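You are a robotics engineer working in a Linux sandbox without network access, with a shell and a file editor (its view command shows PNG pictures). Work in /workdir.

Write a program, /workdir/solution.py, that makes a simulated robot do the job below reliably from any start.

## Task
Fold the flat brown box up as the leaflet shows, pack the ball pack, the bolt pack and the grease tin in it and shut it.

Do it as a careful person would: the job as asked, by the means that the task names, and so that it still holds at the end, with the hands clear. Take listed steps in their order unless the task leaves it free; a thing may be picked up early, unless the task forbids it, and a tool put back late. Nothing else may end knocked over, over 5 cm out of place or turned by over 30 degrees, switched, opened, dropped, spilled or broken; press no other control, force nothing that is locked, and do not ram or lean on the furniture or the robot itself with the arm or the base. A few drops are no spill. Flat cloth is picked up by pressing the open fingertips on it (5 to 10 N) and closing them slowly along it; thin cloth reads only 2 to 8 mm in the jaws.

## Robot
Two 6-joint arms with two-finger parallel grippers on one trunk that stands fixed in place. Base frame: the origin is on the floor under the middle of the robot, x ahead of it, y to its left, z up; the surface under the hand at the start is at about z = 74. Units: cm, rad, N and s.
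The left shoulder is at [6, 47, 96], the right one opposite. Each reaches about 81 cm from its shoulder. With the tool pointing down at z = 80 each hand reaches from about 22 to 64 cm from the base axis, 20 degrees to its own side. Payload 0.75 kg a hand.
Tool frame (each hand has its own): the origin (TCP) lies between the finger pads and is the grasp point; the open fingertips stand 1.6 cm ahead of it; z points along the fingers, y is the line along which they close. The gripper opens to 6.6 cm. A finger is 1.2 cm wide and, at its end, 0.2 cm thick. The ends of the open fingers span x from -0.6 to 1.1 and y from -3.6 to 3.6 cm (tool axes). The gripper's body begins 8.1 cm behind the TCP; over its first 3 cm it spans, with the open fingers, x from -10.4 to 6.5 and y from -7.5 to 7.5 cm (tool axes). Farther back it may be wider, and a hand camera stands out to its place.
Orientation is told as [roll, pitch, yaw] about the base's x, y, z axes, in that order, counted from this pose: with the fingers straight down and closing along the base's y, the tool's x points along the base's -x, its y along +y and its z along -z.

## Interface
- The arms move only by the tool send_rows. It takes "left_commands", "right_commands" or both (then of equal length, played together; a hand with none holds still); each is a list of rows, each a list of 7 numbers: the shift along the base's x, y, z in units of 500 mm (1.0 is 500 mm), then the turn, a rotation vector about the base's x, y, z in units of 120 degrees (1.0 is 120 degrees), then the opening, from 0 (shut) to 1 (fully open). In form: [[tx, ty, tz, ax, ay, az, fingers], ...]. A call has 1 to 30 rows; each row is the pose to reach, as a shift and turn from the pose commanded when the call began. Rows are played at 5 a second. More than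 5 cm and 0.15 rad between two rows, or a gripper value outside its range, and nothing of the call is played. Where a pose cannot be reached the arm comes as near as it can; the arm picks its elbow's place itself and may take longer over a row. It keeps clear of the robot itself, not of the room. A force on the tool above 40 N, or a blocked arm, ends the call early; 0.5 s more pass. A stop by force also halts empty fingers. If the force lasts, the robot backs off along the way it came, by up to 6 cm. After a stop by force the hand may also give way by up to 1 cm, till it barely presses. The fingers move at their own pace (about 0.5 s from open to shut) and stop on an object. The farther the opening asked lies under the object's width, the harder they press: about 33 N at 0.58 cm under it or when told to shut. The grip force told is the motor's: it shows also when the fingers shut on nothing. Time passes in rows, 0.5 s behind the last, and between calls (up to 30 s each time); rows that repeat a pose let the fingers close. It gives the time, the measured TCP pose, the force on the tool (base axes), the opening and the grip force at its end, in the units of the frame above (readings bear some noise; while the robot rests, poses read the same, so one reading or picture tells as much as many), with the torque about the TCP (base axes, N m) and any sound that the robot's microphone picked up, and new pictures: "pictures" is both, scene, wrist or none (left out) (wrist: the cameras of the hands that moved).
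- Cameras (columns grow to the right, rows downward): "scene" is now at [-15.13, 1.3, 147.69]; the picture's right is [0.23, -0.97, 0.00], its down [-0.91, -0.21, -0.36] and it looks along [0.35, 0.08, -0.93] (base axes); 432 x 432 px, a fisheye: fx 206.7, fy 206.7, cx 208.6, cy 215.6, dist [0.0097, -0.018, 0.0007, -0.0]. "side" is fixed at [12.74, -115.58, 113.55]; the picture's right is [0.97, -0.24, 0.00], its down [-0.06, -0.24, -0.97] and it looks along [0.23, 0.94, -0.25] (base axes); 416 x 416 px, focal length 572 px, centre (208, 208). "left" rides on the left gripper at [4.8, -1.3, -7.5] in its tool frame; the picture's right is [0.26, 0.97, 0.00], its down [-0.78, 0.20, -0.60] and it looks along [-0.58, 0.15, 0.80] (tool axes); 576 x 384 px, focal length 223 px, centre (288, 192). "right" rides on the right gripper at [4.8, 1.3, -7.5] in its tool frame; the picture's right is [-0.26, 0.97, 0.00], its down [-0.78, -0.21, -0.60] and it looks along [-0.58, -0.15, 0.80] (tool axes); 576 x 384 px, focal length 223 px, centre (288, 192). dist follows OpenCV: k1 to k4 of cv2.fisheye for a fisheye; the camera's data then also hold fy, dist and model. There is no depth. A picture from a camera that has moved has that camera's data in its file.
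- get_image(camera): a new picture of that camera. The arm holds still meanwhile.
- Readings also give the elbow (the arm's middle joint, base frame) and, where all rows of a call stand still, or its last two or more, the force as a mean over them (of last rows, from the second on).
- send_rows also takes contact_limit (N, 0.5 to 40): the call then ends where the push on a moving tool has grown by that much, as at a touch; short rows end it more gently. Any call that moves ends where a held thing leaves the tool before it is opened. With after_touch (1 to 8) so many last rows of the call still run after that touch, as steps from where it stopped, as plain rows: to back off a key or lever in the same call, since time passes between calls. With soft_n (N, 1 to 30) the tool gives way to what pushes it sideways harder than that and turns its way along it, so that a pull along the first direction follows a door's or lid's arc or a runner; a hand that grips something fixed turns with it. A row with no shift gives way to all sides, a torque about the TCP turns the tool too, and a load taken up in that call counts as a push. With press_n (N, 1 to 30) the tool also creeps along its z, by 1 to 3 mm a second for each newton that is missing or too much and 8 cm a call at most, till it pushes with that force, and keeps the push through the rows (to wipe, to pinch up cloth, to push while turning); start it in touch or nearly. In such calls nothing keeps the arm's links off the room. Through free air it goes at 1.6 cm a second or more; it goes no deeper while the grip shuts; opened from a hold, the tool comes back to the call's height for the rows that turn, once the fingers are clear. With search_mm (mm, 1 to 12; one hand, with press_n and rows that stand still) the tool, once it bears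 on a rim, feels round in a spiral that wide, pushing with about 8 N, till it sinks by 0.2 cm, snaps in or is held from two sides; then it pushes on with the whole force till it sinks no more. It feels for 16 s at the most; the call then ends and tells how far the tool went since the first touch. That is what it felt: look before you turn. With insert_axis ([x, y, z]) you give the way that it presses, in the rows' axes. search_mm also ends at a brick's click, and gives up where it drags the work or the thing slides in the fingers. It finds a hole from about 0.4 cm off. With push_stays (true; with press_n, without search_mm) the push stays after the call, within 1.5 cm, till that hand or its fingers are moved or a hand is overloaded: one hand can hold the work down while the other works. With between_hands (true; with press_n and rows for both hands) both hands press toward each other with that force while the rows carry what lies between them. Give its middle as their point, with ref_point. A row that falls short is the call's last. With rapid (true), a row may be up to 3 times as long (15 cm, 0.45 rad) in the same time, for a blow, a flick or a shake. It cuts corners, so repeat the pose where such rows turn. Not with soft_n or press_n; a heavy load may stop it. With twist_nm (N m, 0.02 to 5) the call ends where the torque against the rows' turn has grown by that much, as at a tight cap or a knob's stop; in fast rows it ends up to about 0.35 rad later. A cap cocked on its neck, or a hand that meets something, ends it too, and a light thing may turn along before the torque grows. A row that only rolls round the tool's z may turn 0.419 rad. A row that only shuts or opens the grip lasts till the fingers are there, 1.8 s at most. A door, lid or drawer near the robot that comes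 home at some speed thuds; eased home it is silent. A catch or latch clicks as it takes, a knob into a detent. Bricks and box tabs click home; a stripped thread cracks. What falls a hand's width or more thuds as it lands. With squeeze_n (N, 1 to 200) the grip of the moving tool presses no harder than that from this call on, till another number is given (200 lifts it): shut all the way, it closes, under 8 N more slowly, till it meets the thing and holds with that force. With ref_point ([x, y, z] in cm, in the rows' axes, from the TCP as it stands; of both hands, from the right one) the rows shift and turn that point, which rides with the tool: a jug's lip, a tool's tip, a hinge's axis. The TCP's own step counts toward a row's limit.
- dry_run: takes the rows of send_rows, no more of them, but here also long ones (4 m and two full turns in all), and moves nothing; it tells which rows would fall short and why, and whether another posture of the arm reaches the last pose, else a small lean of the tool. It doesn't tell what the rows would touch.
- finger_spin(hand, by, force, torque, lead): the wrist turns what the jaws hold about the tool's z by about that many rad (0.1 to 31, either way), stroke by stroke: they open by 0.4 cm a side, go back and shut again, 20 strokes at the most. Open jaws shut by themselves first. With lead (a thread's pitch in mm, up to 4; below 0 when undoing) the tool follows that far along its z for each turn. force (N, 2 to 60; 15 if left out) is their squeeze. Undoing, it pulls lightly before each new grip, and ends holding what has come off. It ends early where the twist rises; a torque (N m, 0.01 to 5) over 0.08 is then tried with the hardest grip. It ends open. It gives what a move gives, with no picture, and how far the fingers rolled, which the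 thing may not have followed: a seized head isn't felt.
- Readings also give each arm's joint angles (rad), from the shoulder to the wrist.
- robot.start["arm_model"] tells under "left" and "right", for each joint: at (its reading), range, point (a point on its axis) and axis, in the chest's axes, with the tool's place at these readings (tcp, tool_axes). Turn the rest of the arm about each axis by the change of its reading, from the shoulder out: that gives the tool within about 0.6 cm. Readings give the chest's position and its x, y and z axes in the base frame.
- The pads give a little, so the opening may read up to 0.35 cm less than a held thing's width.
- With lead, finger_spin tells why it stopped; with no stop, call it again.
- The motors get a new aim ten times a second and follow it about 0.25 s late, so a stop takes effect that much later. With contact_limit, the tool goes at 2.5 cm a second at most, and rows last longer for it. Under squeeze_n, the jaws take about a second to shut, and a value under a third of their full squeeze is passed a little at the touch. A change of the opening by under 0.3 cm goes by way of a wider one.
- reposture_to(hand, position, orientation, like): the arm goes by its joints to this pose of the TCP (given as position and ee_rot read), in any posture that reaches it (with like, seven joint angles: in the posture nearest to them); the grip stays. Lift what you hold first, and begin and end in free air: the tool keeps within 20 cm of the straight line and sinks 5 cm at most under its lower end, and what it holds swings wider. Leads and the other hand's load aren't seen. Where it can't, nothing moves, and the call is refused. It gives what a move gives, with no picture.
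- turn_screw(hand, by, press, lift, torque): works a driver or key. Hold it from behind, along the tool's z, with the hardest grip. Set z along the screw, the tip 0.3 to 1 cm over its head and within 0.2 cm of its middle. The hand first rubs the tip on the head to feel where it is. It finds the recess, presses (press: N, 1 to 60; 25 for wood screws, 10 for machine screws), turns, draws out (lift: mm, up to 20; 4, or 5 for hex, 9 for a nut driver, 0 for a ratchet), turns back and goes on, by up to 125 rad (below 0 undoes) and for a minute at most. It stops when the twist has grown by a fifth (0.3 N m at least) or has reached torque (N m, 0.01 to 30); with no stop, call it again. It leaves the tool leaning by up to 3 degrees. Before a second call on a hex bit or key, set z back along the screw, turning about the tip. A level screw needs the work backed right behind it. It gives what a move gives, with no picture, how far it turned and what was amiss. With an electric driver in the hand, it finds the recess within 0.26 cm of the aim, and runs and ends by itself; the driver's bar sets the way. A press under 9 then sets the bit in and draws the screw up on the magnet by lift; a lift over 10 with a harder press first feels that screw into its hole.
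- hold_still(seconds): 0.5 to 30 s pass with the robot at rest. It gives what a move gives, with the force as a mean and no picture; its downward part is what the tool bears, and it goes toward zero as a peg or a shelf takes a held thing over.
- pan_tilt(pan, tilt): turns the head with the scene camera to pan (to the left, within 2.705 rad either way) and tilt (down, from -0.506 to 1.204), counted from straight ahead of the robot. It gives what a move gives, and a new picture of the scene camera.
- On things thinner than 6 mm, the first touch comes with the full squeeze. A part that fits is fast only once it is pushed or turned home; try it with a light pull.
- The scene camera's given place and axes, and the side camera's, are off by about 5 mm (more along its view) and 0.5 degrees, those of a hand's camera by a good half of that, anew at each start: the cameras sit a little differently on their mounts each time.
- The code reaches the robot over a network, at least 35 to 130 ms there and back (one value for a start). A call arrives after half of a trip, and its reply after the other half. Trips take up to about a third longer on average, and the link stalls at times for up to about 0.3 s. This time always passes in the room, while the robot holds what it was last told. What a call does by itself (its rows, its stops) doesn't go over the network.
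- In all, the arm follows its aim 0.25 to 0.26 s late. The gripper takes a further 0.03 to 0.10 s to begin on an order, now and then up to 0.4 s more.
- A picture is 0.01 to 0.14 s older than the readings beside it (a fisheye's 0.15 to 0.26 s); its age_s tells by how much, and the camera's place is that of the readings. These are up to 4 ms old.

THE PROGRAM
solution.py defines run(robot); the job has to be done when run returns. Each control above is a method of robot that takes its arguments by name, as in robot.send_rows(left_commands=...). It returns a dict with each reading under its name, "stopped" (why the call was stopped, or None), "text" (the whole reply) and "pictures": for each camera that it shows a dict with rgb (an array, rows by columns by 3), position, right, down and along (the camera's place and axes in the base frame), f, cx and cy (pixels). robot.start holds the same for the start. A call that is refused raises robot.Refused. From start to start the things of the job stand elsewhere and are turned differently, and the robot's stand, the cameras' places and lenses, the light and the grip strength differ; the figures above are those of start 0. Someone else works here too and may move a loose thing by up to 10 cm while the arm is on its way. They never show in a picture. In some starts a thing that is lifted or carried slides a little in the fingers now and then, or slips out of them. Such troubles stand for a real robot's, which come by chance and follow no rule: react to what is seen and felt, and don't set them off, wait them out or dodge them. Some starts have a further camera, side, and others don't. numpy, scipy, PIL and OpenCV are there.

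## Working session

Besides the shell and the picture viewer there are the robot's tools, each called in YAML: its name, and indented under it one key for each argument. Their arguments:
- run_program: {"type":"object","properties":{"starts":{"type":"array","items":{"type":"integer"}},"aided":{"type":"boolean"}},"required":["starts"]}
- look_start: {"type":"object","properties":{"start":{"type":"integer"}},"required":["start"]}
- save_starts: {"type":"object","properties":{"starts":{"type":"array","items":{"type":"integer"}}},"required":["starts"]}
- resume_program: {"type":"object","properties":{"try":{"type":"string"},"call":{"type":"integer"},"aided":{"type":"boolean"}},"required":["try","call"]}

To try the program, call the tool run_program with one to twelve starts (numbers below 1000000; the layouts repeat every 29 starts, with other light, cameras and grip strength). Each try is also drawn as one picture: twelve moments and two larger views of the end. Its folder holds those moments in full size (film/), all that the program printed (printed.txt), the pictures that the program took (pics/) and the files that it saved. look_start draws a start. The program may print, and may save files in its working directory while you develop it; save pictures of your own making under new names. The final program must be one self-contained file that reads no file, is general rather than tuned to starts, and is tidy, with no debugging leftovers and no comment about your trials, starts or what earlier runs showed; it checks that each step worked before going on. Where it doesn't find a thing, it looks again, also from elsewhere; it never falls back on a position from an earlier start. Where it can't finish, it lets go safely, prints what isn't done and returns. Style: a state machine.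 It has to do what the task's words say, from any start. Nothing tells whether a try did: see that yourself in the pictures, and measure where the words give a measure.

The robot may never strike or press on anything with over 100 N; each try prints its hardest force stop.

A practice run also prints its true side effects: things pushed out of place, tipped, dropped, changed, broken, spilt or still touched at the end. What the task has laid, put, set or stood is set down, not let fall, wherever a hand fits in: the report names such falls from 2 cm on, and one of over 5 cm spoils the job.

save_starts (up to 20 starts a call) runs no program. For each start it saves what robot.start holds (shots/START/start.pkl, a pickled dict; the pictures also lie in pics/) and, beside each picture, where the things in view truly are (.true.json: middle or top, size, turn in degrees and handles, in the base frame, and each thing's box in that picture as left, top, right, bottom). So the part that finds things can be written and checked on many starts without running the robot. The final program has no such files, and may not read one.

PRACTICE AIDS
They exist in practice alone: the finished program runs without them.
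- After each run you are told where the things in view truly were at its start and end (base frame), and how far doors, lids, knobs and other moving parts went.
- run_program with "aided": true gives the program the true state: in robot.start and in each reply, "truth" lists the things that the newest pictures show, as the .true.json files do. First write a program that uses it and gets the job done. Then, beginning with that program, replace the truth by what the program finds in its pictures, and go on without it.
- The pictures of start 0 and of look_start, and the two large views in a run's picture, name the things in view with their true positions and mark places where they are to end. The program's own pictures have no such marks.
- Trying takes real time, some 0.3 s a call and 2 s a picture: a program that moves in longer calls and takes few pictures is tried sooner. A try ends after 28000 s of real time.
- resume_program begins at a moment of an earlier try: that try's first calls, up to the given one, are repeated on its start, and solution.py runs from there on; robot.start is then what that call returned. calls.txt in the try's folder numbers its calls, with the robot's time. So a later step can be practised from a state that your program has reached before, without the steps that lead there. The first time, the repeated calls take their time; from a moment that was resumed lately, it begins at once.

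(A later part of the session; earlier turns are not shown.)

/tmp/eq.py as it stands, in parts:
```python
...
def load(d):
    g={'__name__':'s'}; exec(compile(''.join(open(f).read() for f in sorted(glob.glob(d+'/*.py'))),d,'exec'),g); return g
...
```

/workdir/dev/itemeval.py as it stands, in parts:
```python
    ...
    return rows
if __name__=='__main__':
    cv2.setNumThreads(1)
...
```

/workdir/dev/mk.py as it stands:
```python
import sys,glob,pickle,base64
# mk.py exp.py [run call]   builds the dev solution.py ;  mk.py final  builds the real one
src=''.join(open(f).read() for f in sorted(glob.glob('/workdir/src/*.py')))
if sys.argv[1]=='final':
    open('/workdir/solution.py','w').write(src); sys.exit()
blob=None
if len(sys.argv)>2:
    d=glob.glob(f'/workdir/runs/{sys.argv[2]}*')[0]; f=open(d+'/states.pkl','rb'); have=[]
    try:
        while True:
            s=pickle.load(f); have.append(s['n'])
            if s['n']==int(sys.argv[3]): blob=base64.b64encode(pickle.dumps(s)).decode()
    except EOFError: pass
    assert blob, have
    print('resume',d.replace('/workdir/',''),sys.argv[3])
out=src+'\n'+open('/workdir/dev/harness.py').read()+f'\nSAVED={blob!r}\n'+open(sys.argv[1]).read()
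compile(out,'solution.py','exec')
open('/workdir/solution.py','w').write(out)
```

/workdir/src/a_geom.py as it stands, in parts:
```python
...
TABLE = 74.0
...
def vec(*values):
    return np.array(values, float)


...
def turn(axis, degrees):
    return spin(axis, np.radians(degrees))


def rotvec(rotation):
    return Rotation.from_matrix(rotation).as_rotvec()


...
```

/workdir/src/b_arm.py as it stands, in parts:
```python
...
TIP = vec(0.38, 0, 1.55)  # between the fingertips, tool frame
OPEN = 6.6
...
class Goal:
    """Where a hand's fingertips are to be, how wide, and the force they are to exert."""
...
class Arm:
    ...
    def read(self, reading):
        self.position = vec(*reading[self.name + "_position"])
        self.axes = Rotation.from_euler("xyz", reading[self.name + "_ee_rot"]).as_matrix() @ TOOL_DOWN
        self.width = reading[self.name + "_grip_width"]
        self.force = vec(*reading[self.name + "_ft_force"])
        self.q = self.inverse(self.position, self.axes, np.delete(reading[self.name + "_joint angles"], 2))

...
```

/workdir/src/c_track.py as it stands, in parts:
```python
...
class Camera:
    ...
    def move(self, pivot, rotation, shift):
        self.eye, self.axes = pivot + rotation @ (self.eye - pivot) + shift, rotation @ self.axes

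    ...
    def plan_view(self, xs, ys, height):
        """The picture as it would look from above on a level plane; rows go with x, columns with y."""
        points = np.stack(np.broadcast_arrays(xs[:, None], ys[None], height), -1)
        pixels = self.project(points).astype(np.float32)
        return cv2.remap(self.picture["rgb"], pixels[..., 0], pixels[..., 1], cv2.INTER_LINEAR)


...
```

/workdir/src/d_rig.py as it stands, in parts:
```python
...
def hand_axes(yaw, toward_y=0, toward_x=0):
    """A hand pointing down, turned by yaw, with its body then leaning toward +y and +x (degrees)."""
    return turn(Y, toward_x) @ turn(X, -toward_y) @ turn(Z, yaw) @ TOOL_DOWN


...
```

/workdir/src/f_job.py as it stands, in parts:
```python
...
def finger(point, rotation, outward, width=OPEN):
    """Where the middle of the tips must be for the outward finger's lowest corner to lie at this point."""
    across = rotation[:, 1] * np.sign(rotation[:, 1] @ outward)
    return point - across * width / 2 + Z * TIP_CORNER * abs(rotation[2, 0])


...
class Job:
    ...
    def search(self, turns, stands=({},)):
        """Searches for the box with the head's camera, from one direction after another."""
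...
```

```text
truly, at the end (base frame, cm): flat brown box middle [38.1, -4.2, 74.1], turned -175.0 degrees; ball pack middle [35.1, -1.6, 75.3], turned -86.0 degrees; flat brown box inside top [38.1, -4.3, 74.3], turned -175.0 degrees; bolt pack middle [41.1, -1.1, 75.3], turned -85.0 degrees; grease tin middle [38.3, -7.6, 75.3], turned 86.0 degrees; flat brown box wall top middle [37.5, 3.7, 79.5], turned to 87.7 degrees (shut 90.0, open 0.0); flat brown box front wall middle [37.4, 4.0, 76.8], turned to 89.5 degrees (shut 90.0, open 0.0); flat brown box right back ear middle [33.0, -12.4, 76.8], turned to 90.0 degrees (shut 90.0, open 0.0); flat brown box inner wall middle [37.5, 3.3, 76.9], turned to 91.6 degrees (shut 90.0, open 0.0); flat brown box back wall middle [38.7, -12.3, 76.8], turned to 90.5 degrees (shut 90.0, open 0.0); flat brown box left front ear middle [43.2, 4.1, 76.8], turned to 89.6 degrees (shut 90.0, open 0.0); flat brown box right front ear middle [31.7, 3.2, 76.8], turned to 89.6 degrees (shut 90.0, open 0.0); flat brown box lid flap middle [37.5, 3.0, 76.6], turned to 88.2 degrees (shut 90.0, open 0.0); flat brown box left back ear middle [44.4, -11.5, 76.8], turned to 90.0 degrees (shut 90.0, open 0.0); flat brown box lid middle [38.1, -4.6, 79.1], turned to 92.0 degrees (shut 90.0, open 0.0); flat brown box right lid wing middle [29.9, -5.0, 77.1], turned to 88.0 degrees (shut 90.0, open 0.0)
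truly, parts that move: flat brown box right side turns from 90 (shut) to 0 (open) degrees: -0 at the start, -0.1 to 155.2 on the way, 89.5 at the end; flat brown box right front ear turns from 90 (shut) to 0 (open) degrees: -0 at the start, -59.9 to 144.5 on the way, 89.6 at the end; flat brown box right back ear turns from 90 (shut) to 0 (open) degrees: 0 at the start, -59.8 to 145.1 on the way, 90 at the end; flat brown box front wall turns from 90 (shut) to 0 (open) degrees: -0 at the start, -0.6 to 90.5 on the way, 89.5 at the end; flat brown box wall top turns from 90 (shut) to 0 (open) degrees: -0 at the start, -0.3 to 97 on the way, 87.7 at the end; flat brown box inner wall turns from 90 (shut) to 0 (open) degrees: -0 at the start, -0 to 108.7 on the way, 91.6 at the end; flat brown box back wall turns from 90 (shut) to 0 (open) degrees: -0 at the start, -3.7 to 90.5 on the way, 90.5 at the end; flat brown box left side turns from 90 (shut) to 0 (open) degrees: -0 at the start, -0 to 158.2 on the way, 89.5 at the end
The box is folded, packed and shut.

start 63: the program ran to its end; ended at 837 s after 436 calls; force stops 0; side effects: none; picture: runs/062_start63/film.png
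truly, at the start (base frame, cm): flat brown box middle [37.2, -16.6, 74.1], turned -174.0 degrees; ball pack middle [29.7, 25.6, 75.0], turned 98.0 degrees; flat brown box inside top [37.2, -16.8, 74.3], turned -174.0 degrees; bolt pack middle [53.2, 10.7, 75.0], turned -98.0 degrees; grease tin middle [42.9, 12.5, 75.0], turned 4.0 degrees; flat brown box right side middle [26.0, -17.7, 74.1], turned to -0.0 degrees (shut 90.0, open 0.0); flat brown box right front ear middle [24.9, -7.0, 74.1], turned to -0.0 degrees (shut 90.0, open 0.0); flat brown box front wall middle [36.2, -5.8, 74.1], turned to -0.0 degrees (shut 90.0, open 0.0); flat brown box right back ear middle [27.0, -28.4, 74.1], turned to 0.0 degrees (shut 90.0, open 0.0); flat brown box back wall middle [38.3, -27.4, 74.1], turned to -0.0 degrees (shut 90.0, open 0.0); flat brown box wall top middle [35.9, -2.9, 74.1], turned to -0.0 degrees (shut 90.0, open 0.0); flat brown box inner wall middle [35.6, 0.1, 74.1], turned to -0.0 degrees (shut 90.0, open 0.0); flat brown box left side middle [48.5, -15.5, 74.1], turned to -0.0 degrees (shut 90.0, open 0.0); flat brown box left front ear middle [47.4, -4.8, 74.1], turned to -0.0 degrees (shut 90.0, open 0.0); flat brown box left back ear middle [49.5, -26.2, 74.1], turned to 0.0 degrees (shut 90.0, open 0.0); flat brown box right lid wing middle [29.1, -39.0, 74.1], turned to 0.0 degrees (shut 90.0, open 0.0)
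truly, at the end (base frame, cm): flat brown box middle [38.1, -3.7, 74.1], turned -171.0 degrees; ball pack middle [34.6, -1.4, 75.3], turned 99.0 degrees; flat brown box inside top [38.1, -3.9, 74.3], turned -171.0 degrees; bolt pack middle [40.7, -0.5, 75.3], turned -81.0 degrees; grease tin middle [38.6, -7.3, 75.3], turned 13.0 degrees; flat brown box wall top middle [36.9, 4.0, 79.5], turned to 88.8 degrees (shut 90.0, open 0.0); flat brown box front wall middle [36.9, 4.3, 76.8], turned to 89.5 degrees (shut 90.0, open 0.0); flat brown box left front ear middle [42.6, 4.9, 76.8], turned to 89.6 degrees (shut 90.0, open 0.0); flat brown box inner wall middle [37.0, 3.6, 76.9], turned to 90.4 degrees (shut 90.0, open 0.0); flat brown box right back ear middle [33.6, -12.3, 76.8], turned to 90.0 degrees (shut 90.0, open 0.0); flat brown box lid flap middle [37.0, 3.3, 76.6], turned to 88.2 degrees (shut 90.0, open 0.0); flat brown box back wall middle [39.3, -11.8, 76.8], turned to 90.4 degrees (shut 90.0, open 0.0); flat brown box right front ear middle [31.2, 3.1, 76.8], turned to 89.6 degrees (shut 90.0, open 0.0); flat brown box left back ear middle [44.9, -10.6, 76.8], turned to 90.0 degrees (shut 90.0, open 0.0); leaflet middle [64.6, -19.1, 87.3], turned -89.0 degrees; masking tape middle [67.0, 24.0, 75.2], turned -90.0 degrees
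truly, parts that move: flat brown box right side turns from 90 (shut) to 0 (open) degrees: -0 at the start, -0 to 153.1 on the way, 89.7 at the end; flat brown box right front ear turns from 90 (shut) to 0 (open) degrees: -0 at the start, -53 to 144.7 on the way, 89.6 at the end; flat brown box front wall turns from 90 (shut) to 0 (open) degrees: -0 at the start, -0.1 to 90.5 on the way, 89.5 at the end; flat brown box right back ear turns from 90 (shut) to 0 (open) degrees: 0 at the start, -53 to 145.1 on the way, 90 at the end; flat brown box back wall turns from 90 (shut) to 0 (open) degrees: -0 at the start, -0.6 to 90.5 on the way, 90.4 at the end; flat brown box wall top turns from 90 (shut) to 0 (open) degrees: -0 at the start, -0.3 to 97.3 on the way, 88.8 at the end; flat brown box inner wall turns from 90 (shut) to 0 (open) degrees: -0 at the start, -0 to 109.4 on the way, 90.4 at the end; flat brown box left side turns from 90 (shut) to 0 (open) degrees: -0 at the start, -0 to 158 on the way, 90.1 at the end
The box is folded, packed and shut.
```

View /workdir/runs/062_start20/film.png

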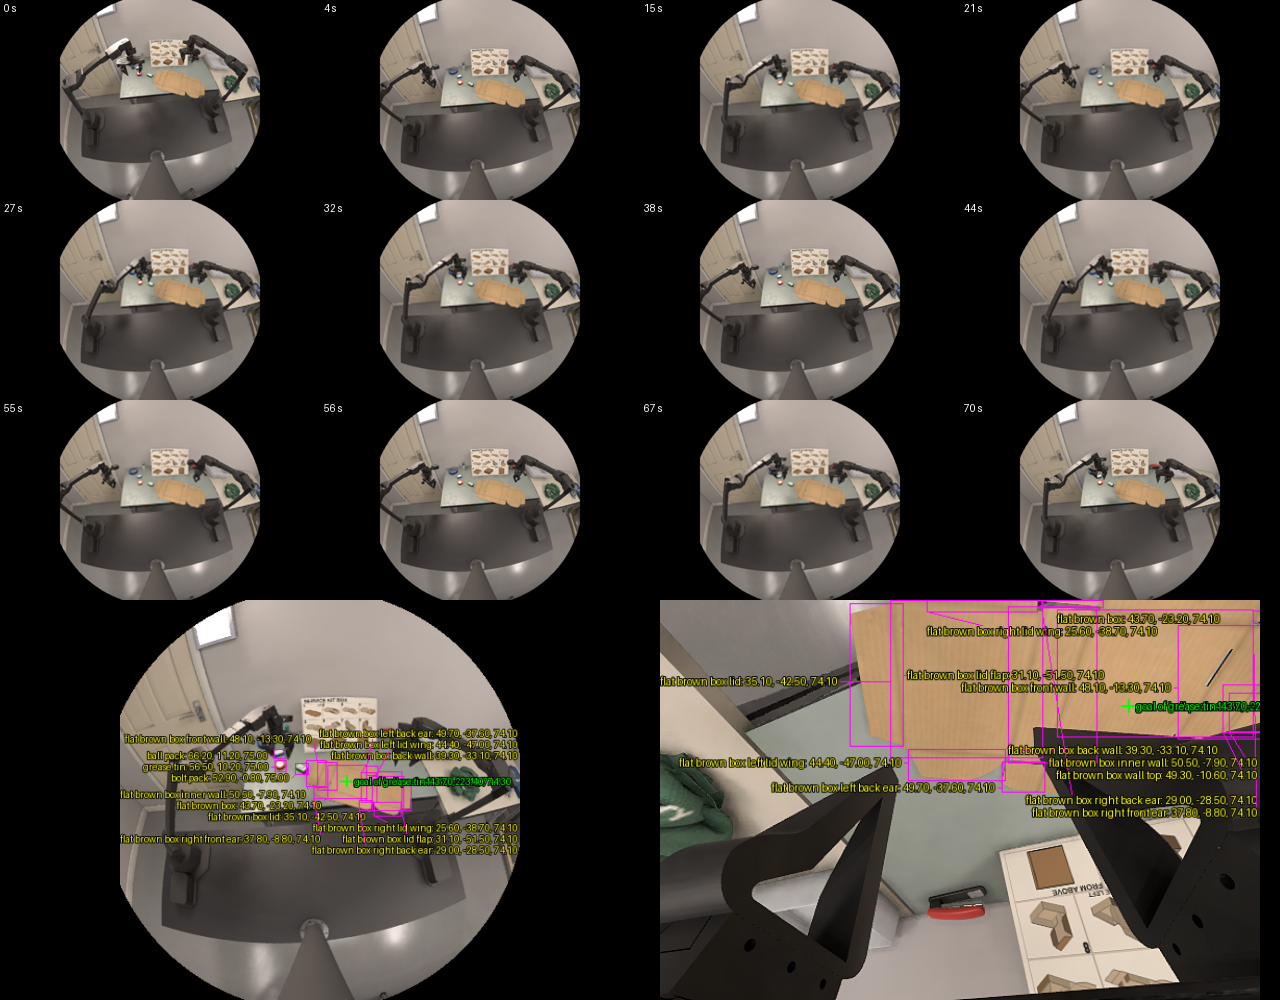

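View /workdir/runs/062_start23/film.png

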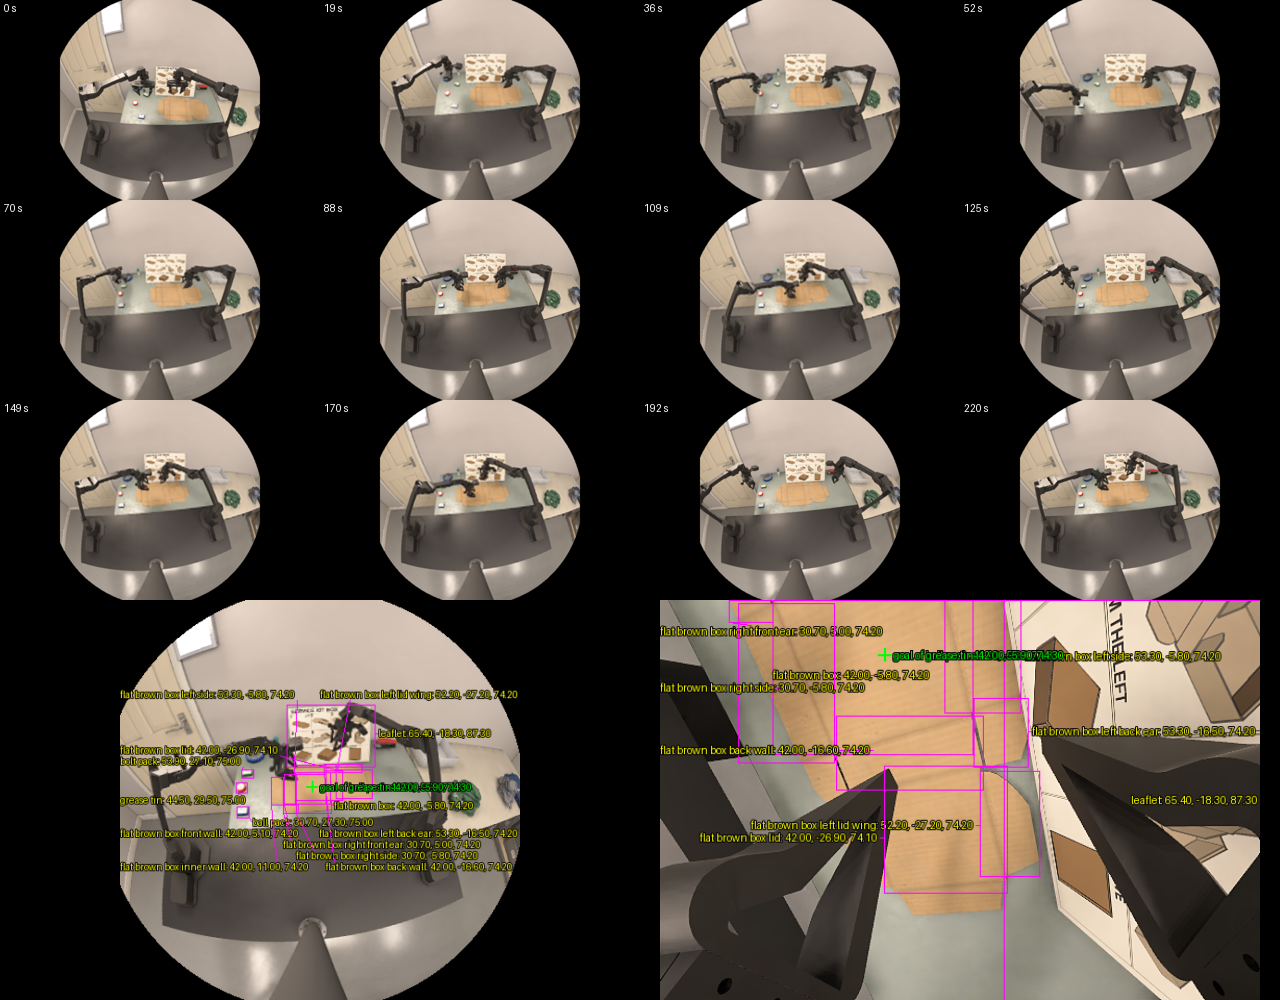

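```bash
cd /workdir; ls shots; for s in 20 21; do cat runs/062_start$s/calls.txt | head -14 | tr '\n' ';'; echo; ls runs/062_start$s/pics | head -30 | tr '\n' ' '; echo; done
```

```text
0
1
10
11
12
13
14
15
16
17
18
19
2
3
4
5
6
7
8
9
1 2.7 s send_rows;2 3.9 s pan_tilt;3 7.7 s send_rows;4 9.6 s send_rows;5 11.5 s send_rows;6 13.5 s send_rows;7 15.3 s send_rows;8 16.8 s send_rows;9 18.0 s send_rows;10 20.7 s send_rows;11 21.8 s pan_tilt;12 25.1 s send_rows;13 26.9 s send_rows;14 28.4 s send_rows;
000_left.json 000_left.png 000_right.json 000_right.png 000_scene.json 000_scene.png 000_side.json 000_side.png 002_scene.json 002_scene.png 014_scene.json 014_scene.png 026_scene.json 026_scene.png 038_scene.json 038_scene.png 
1 2.4 s send_rows;2 3.6 s pan_tilt;3 7.5 s send_rows;4 9.3 s send_rows;5 10.1 s send_rows;6 11.9 s send_rows;7 13.7 s send_rows;8 15.0 s send_rows;9 16.2 s send_rows;10 19.0 s send_rows;11 20.1 s pan_tilt;12 24.1 s send_rows;13 25.8 s send_rows;14 26.9 s send_rows;
000_left.json 000_left.png 000_right.json 000_right.png 000_scene.json 000_scene.png 000_side.json 000_side.png 002_scene.json 002_scene.png 013_scene.json 013_scene.png 024_scene.json 024_scene.png 035_scene.json 035_scene.png 
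```

save_starts:
  starts: [20,21,22,23,24,25,26,27,28]

```text
shots/20: start.pkl, pics/000_scene.true.json, pics/000_right.true.json, pics/000_left.true.json, pics/000_side.true.json
shots/21: start.pkl, pics/000_scene.true.json, pics/000_right.true.json, pics/000_left.true.json, pics/000_side.true.json
shots/22: start.pkl, pics/000_scene.true.json, pics/000_right.true.json, pics/000_left.true.json, pics/000_side.true.json
shots/23: start.pkl, pics/000_scene.true.json, pics/000_right.true.json, pics/000_left.true.json, pics/000_side.true.json
shots/24: start.pkl, pics/000_scene.true.json, pics/000_right.true.json, pics/000_left.true.json, pics/000_side.true.json
shots/25: start.pkl, pics/000_scene.true.json, pics/000_right.true.json, pics/000_left.true.json, pics/000_side.true.json
shots/26: start.pkl, pics/000_scene.true.json, pics/000_right.true.json, pics/000_left.true.json, pics/000_side.true.json
shots/27: start.pkl, pics/000_scene.true.json, pics/000_right.true.json, pics/000_left.true.json, pics/000_side.true.json
shots/28: start.pkl, pics/000_scene.true.json, pics/000_right.true.json, pics/000_left.true.json, pics/000_side.true.json
```

View /workdir/runs/062_start24/film.png

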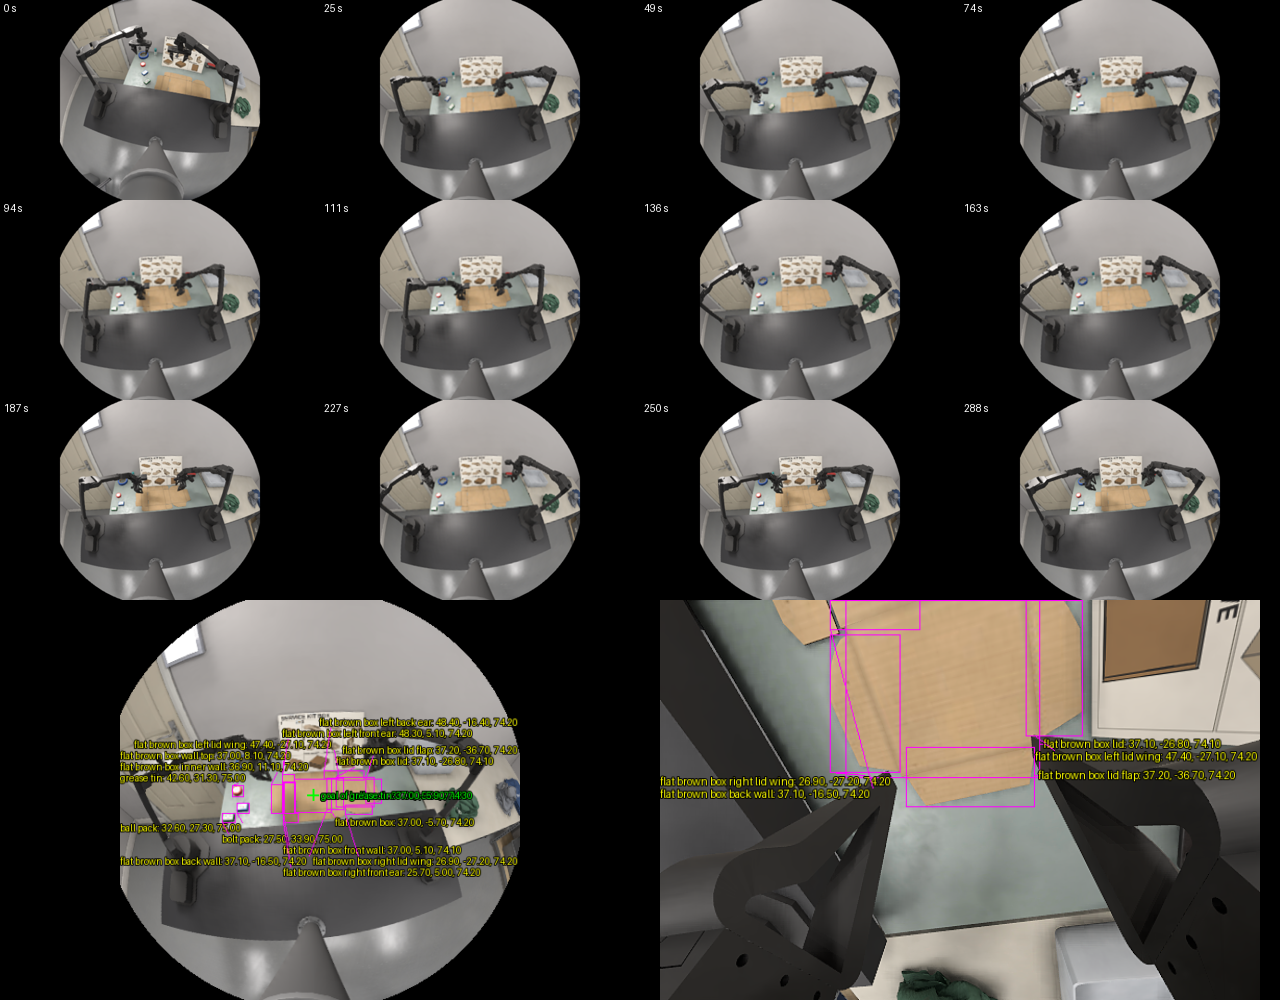

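View /workdir/runs/062_start27/film.png

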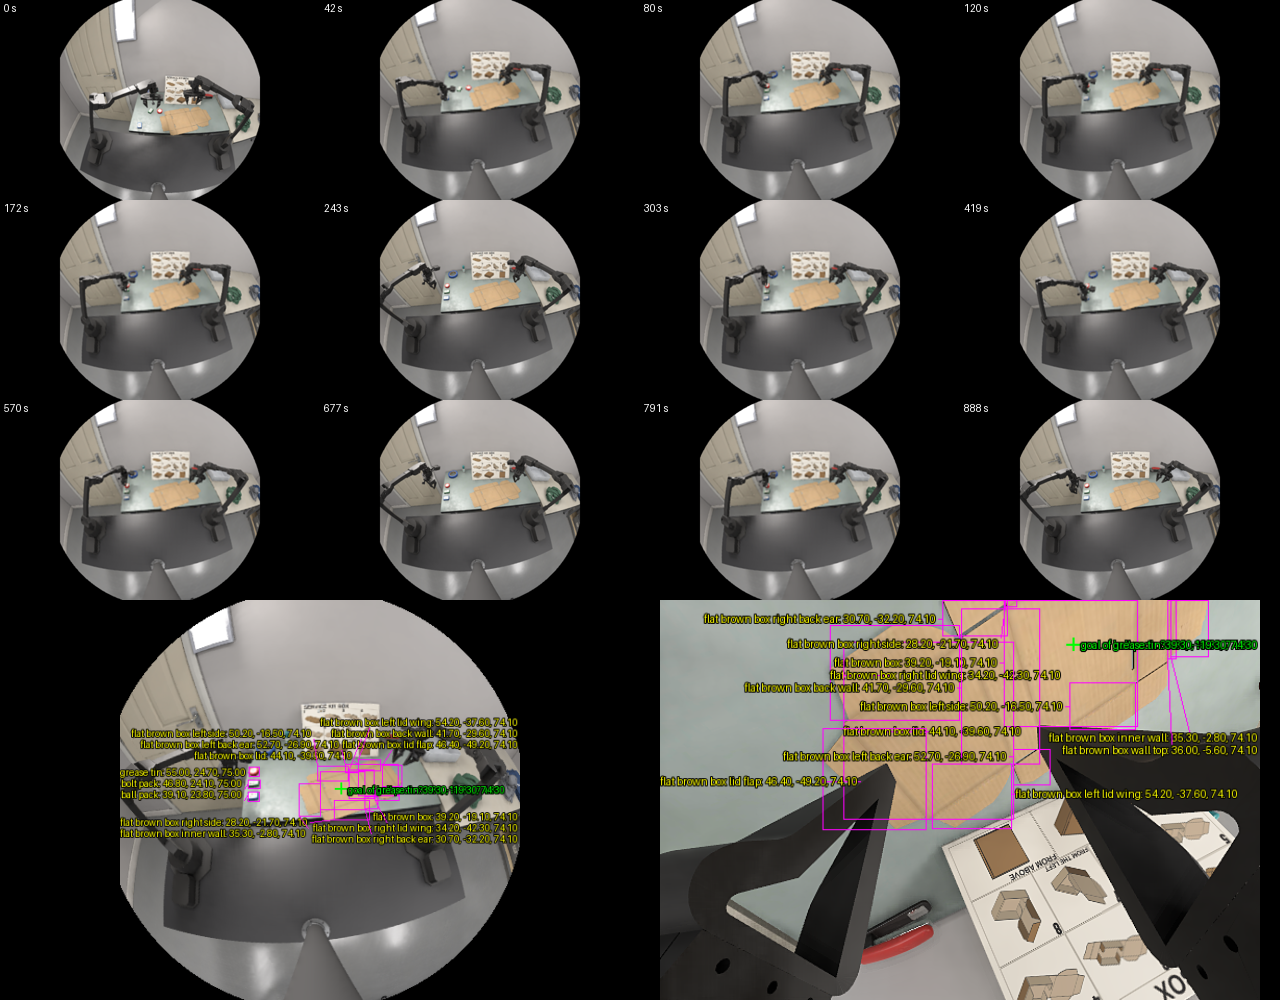

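```bash
cd /workdir; cat > dev/lay.py <<'EOF'
import glob,pickle,json,numpy as np
g={'__name__':'s'}; exec(compile(''.join(open(f).read() for f in sorted(glob.glob('/workdir/src/*.py'))),'s','exec'),g)
for n in range(29):
    T={}
    for f in glob.glob(f'/workdir/shots/{n}/pics/*.true.json'):
        for x in json.load(open(f))['things']: T[x['name']]=x
    S=pickle.load(open(f'/workdir/shots/{n}/start.pkl','rb'))
    def p(k): return '%5.1f %5.1f'%tuple(T[k]['centre'][:2]) if k in T else '     -     '
    b=T['flat brown box']
    print('%2d box'%n,p('flat brown box'),'%4.0f'%(b['yaw']%360-180),'| leaf',p('leaflet'),'| tape',p('masking tape'),'| glue',p('glue stick'),'| stapler',p('stapler'),'|',p('ball pack'),'|',p('bolt pack'),'|',p('grease tin'))
    if n in (0,24): 
        for k in T:
            if not k.startswith('flat'): print('     ',T[k])
EOF
python3 dev/lay.py
```

```text
 0 box  39.0  -2.7  -28 | leaf      -      | tape      -      | glue      -      | stapler      -      |  36.6  17.8 |  42.8  33.5 |  50.2  20.5
      {'name': 'ball pack', 'centre': [36.6, 17.8, 75.0], 'size': [5.4, 3.8, 2.0], 'yaw': -179.0, 'tilt': 0, 'foot_top_z': [74.0, 76.0], 'box': [131, 0, 173, 18]}
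      {'name': 'bolt pack', 'centre': [42.8, 33.5, 75.0], 'size': [5.6, 3.4, 2.0], 'yaw': -44.0, 'tilt': 0, 'foot_top_z': [74.0, 76.0], 'box': [251, 52, 299, 101]}
      {'name': 'grease tin', 'centre': [50.2, 20.5, 75.0], 'size': [5.4, 5.4, 2.1], 'yaw': -164.0, 'tilt': 0, 'foot_top_z': [74.0, 76.1], 'box': [158, 89, 200, 129]}
 1 box  38.9  -7.2  -26 | leaf      -      | tape      -      | glue      -      | stapler      -      |  30.5  18.0 |  45.0  20.7 |  60.4  14.5
 2 box  40.1  -5.7    6 | leaf      -      | tape      -      | glue      -      | stapler      -      |  46.1  25.2 |  58.5  23.0 |  33.4  19.5
 3 box  40.8  -5.9  -22 | leaf      -      | tape      -      | glue      -      | stapler      -      |  30.8  17.8 |  51.4  17.1 |  49.5  25.8
 4 box  36.9 -10.9   -8 | leaf      -      | tape      -      | glue      -      | stapler      -      |  32.3  12.2 |  45.7  21.0 |  52.1   8.6
 5 box  37.2 -16.6    6 | leaf      -      | tape      -      | glue      -      | stapler      -      |  29.7  25.6 |  53.2  10.7 |  42.9  12.5
 6 box  32.9  -7.3   18 | leaf  64.7 -12.1 | tape      -      | glue      -      | stapler      -      |  29.6  22.8 |  44.5  32.7 |  44.0  19.3
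 7 box  44.0 -11.6    3 | leaf      -      | tape      -      | glue      -      | stapler      -      |  36.9  14.0 |  49.2  21.2 |  59.3  20.9
 8 box  36.0 -15.1   -4 | leaf  64.3 -19.5 | tape      -      | glue      -      | stapler      -      |  28.0   9.9 |  44.8  10.4 |  55.1   8.5
 9 box  38.0  -3.5  -20 | leaf      -      | tape      -      | glue      -      | stapler      -      |  28.5  35.3 |  51.1  26.3 |  29.0  19.8
10 box  37.2  -9.1    2 | leaf      -      | tape  72.0  24.0 | glue      -      | stapler      -      |  41.8  13.8 |  51.6  19.8 |  34.9  24.9
11 box  44.0  -6.0    6 | leaf      -      | tape      -      | glue      -      | stapler      -      |  57.8  27.9 |  31.5  25.0 |  44.9  22.2
12 box  43.5  -8.3   -6 | leaf      -      | tape      -      | glue      -      | stapler      -      |  31.2  21.9 |  60.9  26.4 |  57.4  13.7
13 box  44.3  -8.2   14 | leaf      -      | tape      -      | glue      -      | stapler      -      |  34.7  23.8 |  55.9  14.5 |  59.9  22.9
14 box  37.7 -11.0  -24 | leaf      -      | tape      -      | glue      -      | stapler      -      |  54.6  10.7 |  31.2  14.7 |  40.7  17.2
15 box  33.5 -17.1    6 | leaf      -      | tape  67.0  24.0 | glue  70.0  11.0 | stapler      -      |  32.1  20.6 |  40.2  13.6 |  45.3   5.0
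16 box  38.9 -12.9  -19 | leaf      -      | tape      -      | glue      -      | stapler      -      |  31.4  22.2 |  39.8  13.9 |  52.7  24.8
17 box  41.3  -7.7    4 | leaf      -      | tape      -      | glue      -      | stapler      -      |  38.9  20.0 |  43.9  30.0 |  56.6  18.8
18 box  45.2  -8.1    8 | leaf      -      | tape      -      | glue      -      | stapler      -      |  33.9  22.5 |  39.7  14.8 |  61.4  27.2
19 box  35.6 -15.1   -7 | leaf  64.3 -18.7 | tape      -      | glue      -      | stapler      -      |  59.4   8.7 |  30.0  10.7 |  41.0  23.9
20 box  43.7 -23.2  -24 | leaf      -      | tape      -      | glue      -      | stapler      -      |  66.2  11.2 |  52.9  -0.8 |  56.5  10.2
21 box  43.5 -19.5  -19 | leaf      -      | tape      -      | glue      -      | stapler      -      |  44.4  12.3 |  51.4  23.3 |  54.1  11.0
22 box  46.8  -5.4    2 | leaf      -      | tape      -      | glue      -      | stapler      -      |  41.3  23.2 |  65.8  18.9 |  56.1  26.3
23 box  39.8 -19.7   -4 | leaf  64.4 -18.7 | tape      -      | glue      -      | stapler      -      |  29.0  14.4 |  55.1  12.4 |  44.1  22.3
24 box  29.1 -10.4   -2 | leaf  59.7 -14.0 | tape      -      | glue  65.0  16.0 | stapler      -      |  37.6  21.3 |  28.4  16.9 |  48.0  25.9
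      {'name': 'ball pack', 'centre': [37.6, 21.3, 75.0], 'size': [5.4, 3.8, 2.0], 'yaw': -36.0, 'tilt': 0, 'foot_top_z': [74.0, 76.0], 'box': [261, 65, 308, 115]}
      {'name': 'bolt pack', 'centre': [28.4, 16.9, 75.0], 'size': [5.6, 3.4, 2.0], 'yaw': 145.0, 'tilt': 0, 'foot_top_z': [74.0, 76.0], 'box': [240, 0, 289, 31]}
      {'name': 'grease tin', 'centre': [48.0, 25.9, 75.0], 'size': [5.4, 5.4, 2.1], 'yaw': -176.0, 'tilt': 0, 'foot_top_z': [74.0, 76.1], 'box': [280, 145, 311, 177]}
      {'name': 'leaflet', 'centre': [59.7, -14.0, 87.3], 'size': [42.0, 19.3, 26.5], 'yaw': -90.0, 'tilt': 0, 'foot_top_z': [74.0, 100.5], 'box': [0, 102, 184, 366]}
      {'name': 'glue stick', 'centre': [65.0, 16.0, 78.8], 'size': [2.5, 2.4, 9.7], 'yaw': -90.0, 'tilt': 0, 'foot_top_z': [74.0, 83.7], 'box': [210, 213, 234, 258]}
25 box  37.1  -3.3  -15 | leaf      -      | tape      -      | glue      -      | stapler      -      |  45.2  20.8 |  27.9  23.4 |  33.5  34.7
26 box  38.3 -17.2    2 | leaf  64.2 -19.6 | tape      -      | glue      -      | stapler      -      |  37.4  23.7 |  33.8  15.6 |  55.1  11.0
27 box  39.2 -19.1   13 | leaf      -      | tape      -      | glue      -      | stapler      -      |  30.9  19.4 |  48.7  10.9 |  48.8   1.8
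28 box  39.8  -9.6   -6 | leaf  64.1 -11.8 | tape      -      | glue      -      | stapler      -      |  30.2  34.5 |  33.2  20.2 |  52.5  18.8
```

```bash
cd /workdir; python3 - <<'EOF'
from PIL import Image
ims=[Image.open(f'shots/{n}/pics/000_side.png').resize((624,624)) for n in (23,24,27,20) if __import__('os').path.exists(f'shots/{n}/pics/000_side.png')]
W=Image.new('RGB',(1248,1248))
for i,im in enumerate(ims): W.paste(im,(624*(i%2),624*(i//2)))
W.save('v/o.png'); print(len(ims))
EOF
```

```text
4
```

View /workdir/v/o.png

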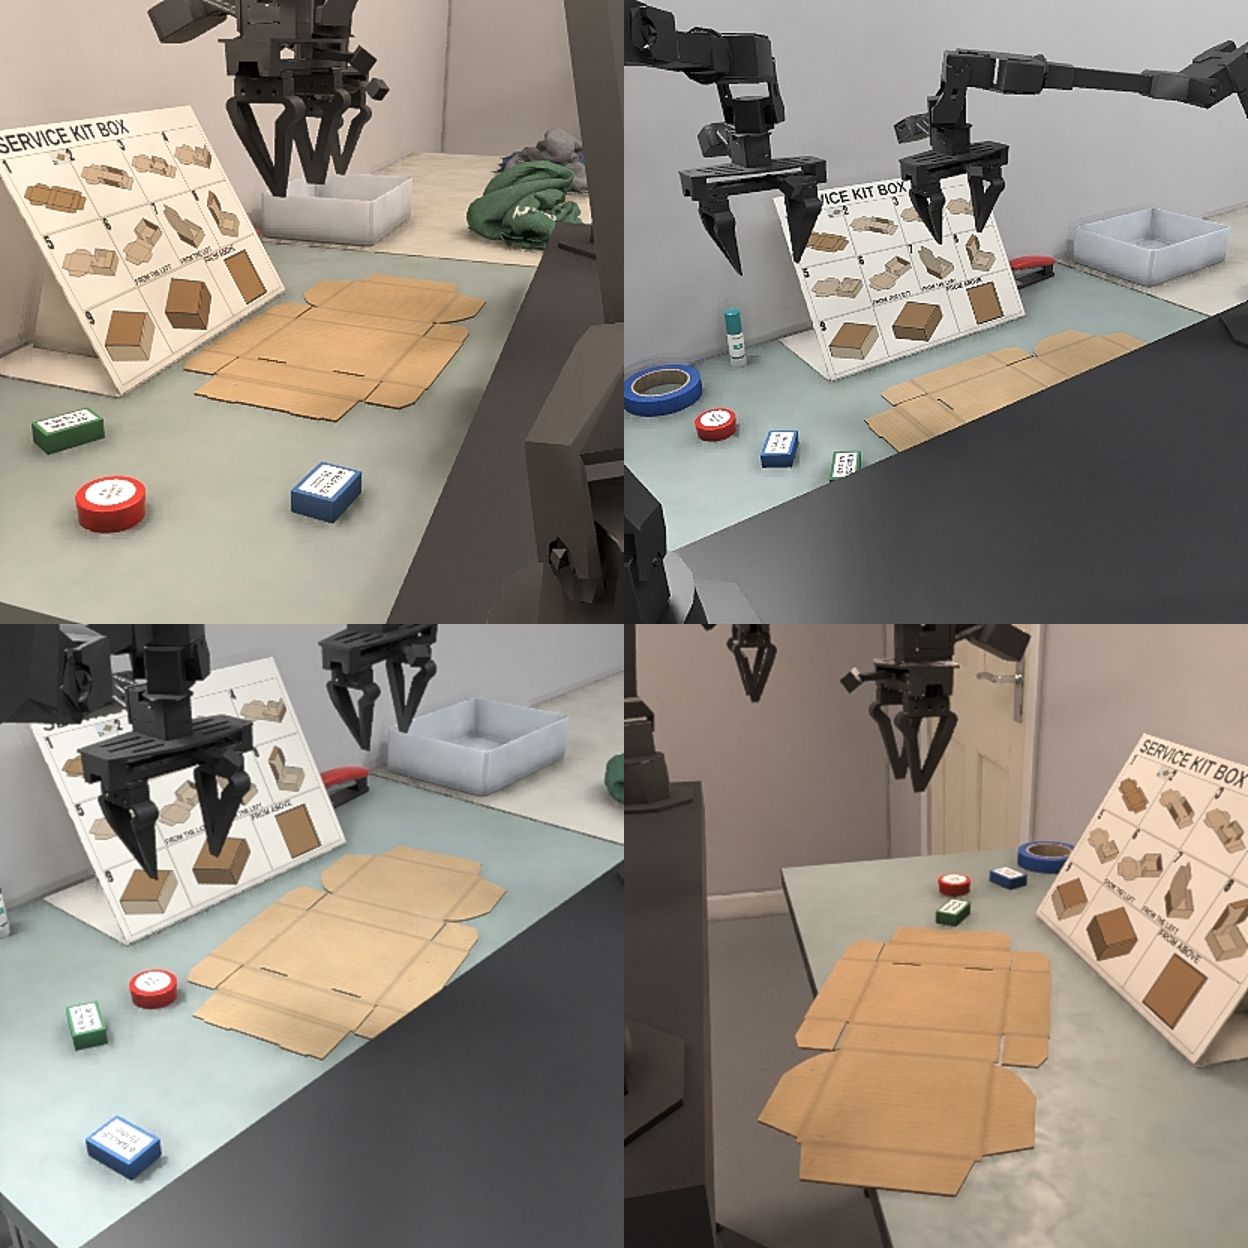

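```bash
cd /workdir; cat > dev/plans.py <<'EOF'
import glob,pickle,json,numpy as np,cv2,re,sys
from PIL import Image
g={'__name__':'s'}; exec(compile(''.join(open(f).read() for f in sorted(glob.glob('/workdir/src/*.py'))),'s','exec'),g)
def pic(f):
    d=json.load(open(f.replace('.png','.json'))); d['rgb']=np.array(Image.open(f).convert('RGB')); return d
def firsts():
    out=[]
    for r in ('052','053','061','062','063','064','065','066'):
        for d in sorted(glob.glob(f'/workdir/runs/{r}_start*')):
            f=sorted(x for x in glob.glob(d+'/pics/0*_scene.png') if '000_' not in x)
            if f: out.append((int(re.search(r'start(\d+)',d)[1]),f[0]))
    return sorted(out,key=lambda a:(a[0]%29,a[0]))
if __name__=='__main__':
    tiles={}
    for n,f in firsts():
        c=g['Camera'](pic(f))
        try: t=g['Table'](c); print(n%29,n,'near %.1f left %.1f'%(t.near,t.left),np.round(c.eye,1))
        except Exception as e: print(n,e)
        xs,ys=np.arange(90,10,-0.4),np.arange(55,-65,-0.4)
        p=c.plan_view(xs,ys,74.0).copy()
        for x in range(20,90,10): cv2.line(p,(0,int((90-x)/0.4)),(8,int((90-x)/0.4)),(255,0,0)); cv2.putText(p,str(x),(10,int((90-x)/0.4)+4),0,0.3,(255,0,0))
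        for y in range(-60,55,10): cv2.line(p,(int((55-y)/0.4),192),(int((55-y)/0.4),200),(255,255,0))
        cv2.putText(p,str(n),(260,20),0,0.7,(255,0,0),2); tiles[n%29]=p
    T=[tiles[k] for k in sorted(tiles)]; T+=[0*T[0]]*(-len(T)%5)
    Image.fromarray(np.vstack([np.hstack(T[i:i+5]) for i in range(0,len(T),5)])).save('/workdir/v/o.png')
EOF
python3 dev/plans.py
```

```text
0 0 near 25.2 left 37.6 [-13.6  -0.7 149. ]
1 1 near 29.2 left 38.4 [-13.6  -0.7 149. ]
1 30 near 24.8 left 38.8 [-13.6  -0.7 149. ]
2 2 near 25.2 left 44.4 [-13.6  -0.7 149. ]
2 31 near 24.8 left 43.2 [-13.6  -0.7 149. ]
3 3 near 24.8 left 43.6 [-13.6  -0.7 149. ]
3 32 near 24.4 left 44.0 [-13.6  -0.7 149. ]
4 4 near 22.4 left 34.4 [-13.6  -0.7 149. ]
4 33 near 22.4 left 33.6 [-13.6  -0.7 149. ]
5 5 near 22.4 left 34.0 [-13.6  -0.7 149. ]
5 63 near 22.0 left 33.6 [-13.6  -0.7 149. ]
6 6 near 23.2 left 39.2 [-13.6  -0.7 149. ]
7 7 near 31.6 left 39.6 [-13.6  -0.7 149. ]
8 8 near 21.6 left 34.4 [-13.6  -0.7 149. ]
9 9 near 22.0 left 48.4 [-13.6  -0.7 149. ]
9 38 near 23.2 left 48.8 [-13.6  -0.7 149. ]
10 10 near 25.6 left 34.0 [-13.6  -0.7 149. ]
10 39 near 24.4 left 33.6 [-13.6  -0.7 149. ]
11 11 near 25.6 left 39.6 [-13.6  -0.7 149. ]
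12 12 near 26.4 left 39.6 [-13.6  -0.7 149. ]
12 41 near 26.0 left 39.2 [-13.6  -0.7 149. ]
13 13 near 30.4 left 44.0 [-13.6  -0.7 149. ]
14 14 near 23.2 left 34.8 [-13.6  -0.7 149. ]
14 43 near 22.4 left 34.0 [-13.6  -0.7 149. ]
14 72 near 22.0 left 34.0 [-13.6  -0.7 149. ]
15 15 near 29.6 left 34.4 [-13.6  -0.7 149. ]
16 16 near 22.4 left 34.4 [-13.6  -0.7 149. ]
16 45 near 22.0 left 35.2 [-13.6  -0.7 149. ]
17 17 near 29.2 left 42.4 [-13.6  -0.7 149. ]
17 46 near 30.0 left 44.0 [-13.6  -0.7 149. ]
18 18 near 29.2 left 42.8 [-13.6  -0.7 149. ]
18 47 near 30.4 left 44.0 [-13.6  -0.7 149. ]
18 76 near 31.2 left 44.8 [-13.6  -0.7 149. ]
19 19 near 22.8 left 33.6 [-13.6  -0.7 149. ]
19 48 near 22.8 left 34.0 [-13.6  -0.7 149. ]
20 20 near 30.4 left 28.8 [-13.6  -0.7 149. ]
21 21 near 26.0 left 34.4 [-13.6  -0.7 149. ]
22 22 near 29.2 left 40.0 [-13.6  -0.7 149. ]
23 23 near 26.4 left 34.4 [-13.6  -0.7 149. ]
24 24 near 22.8 left 39.6 [-13.6  -0.7 149. ]
25 25 near 33.6 left 44.8 [-13.6  -0.7 149. ]
26 26 near 22.0 left 34.0 [-13.6  -0.7 149. ]
27 27 near 24.4 left 28.4 [-13.6  -0.7 149. ]
28 28 near 32.4 left 44.0 [-13.6  -0.7 149. ]
```

View /workdir/v/o.png

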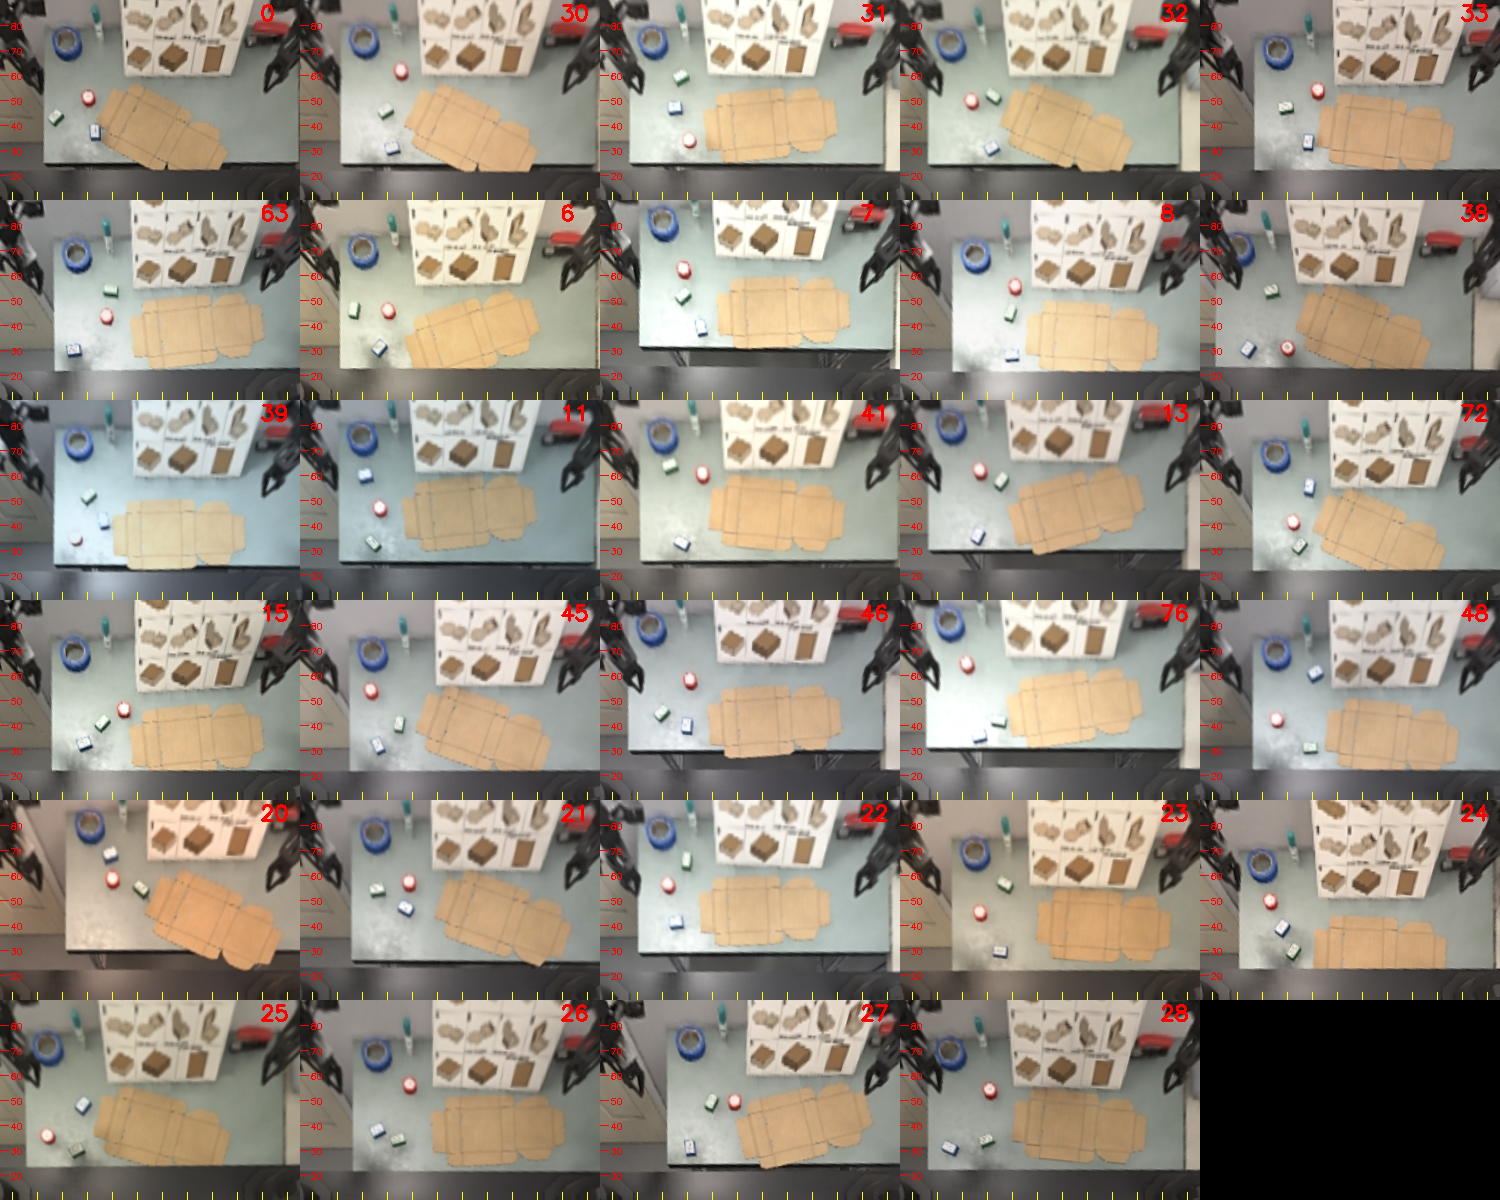

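```bash
cd /workdir
cat > dev/e30.py <<'EOF'
def experiment(j):
    rig=j.rig; arm=j.arms['right']
    rig.move({'right':[Goal(vec(34,-14,88),hand_axes(-90,-12,-7),OPEN)]},rest=1,free=True)
    for yaw,ly,lx in ((0,-12,-7),(0,-12,-4),(0,-12,0),(-8,-12,-7),(0,0,-7),(0,-25,-7)):
        R=turn(Z,yaw)@hand_axes(-90,ly,lx); out=[]
        rows=[]
        xs=np.arange(25.5,19,-0.5)
        for x in xs:
            tip=finger(vec(x,-11,TABLE),R,-X); tcp=tip-R@TIP
            rows.append([*map(float,(tcp-arm.command.tip)/50),*map(float,rotvec(R@arm.command.rotation.T)/np.radians(120)),1.0])
        r=j.robot._r.dry_run(right_commands=rows)
        print(yaw,ly,lx,[(k+1,float(x)) for k,x in enumerate(xs)][::4],r['text'][:700])
EOF
python3 dev/mk.py dev/e30.py
```

```text
(no output)
```

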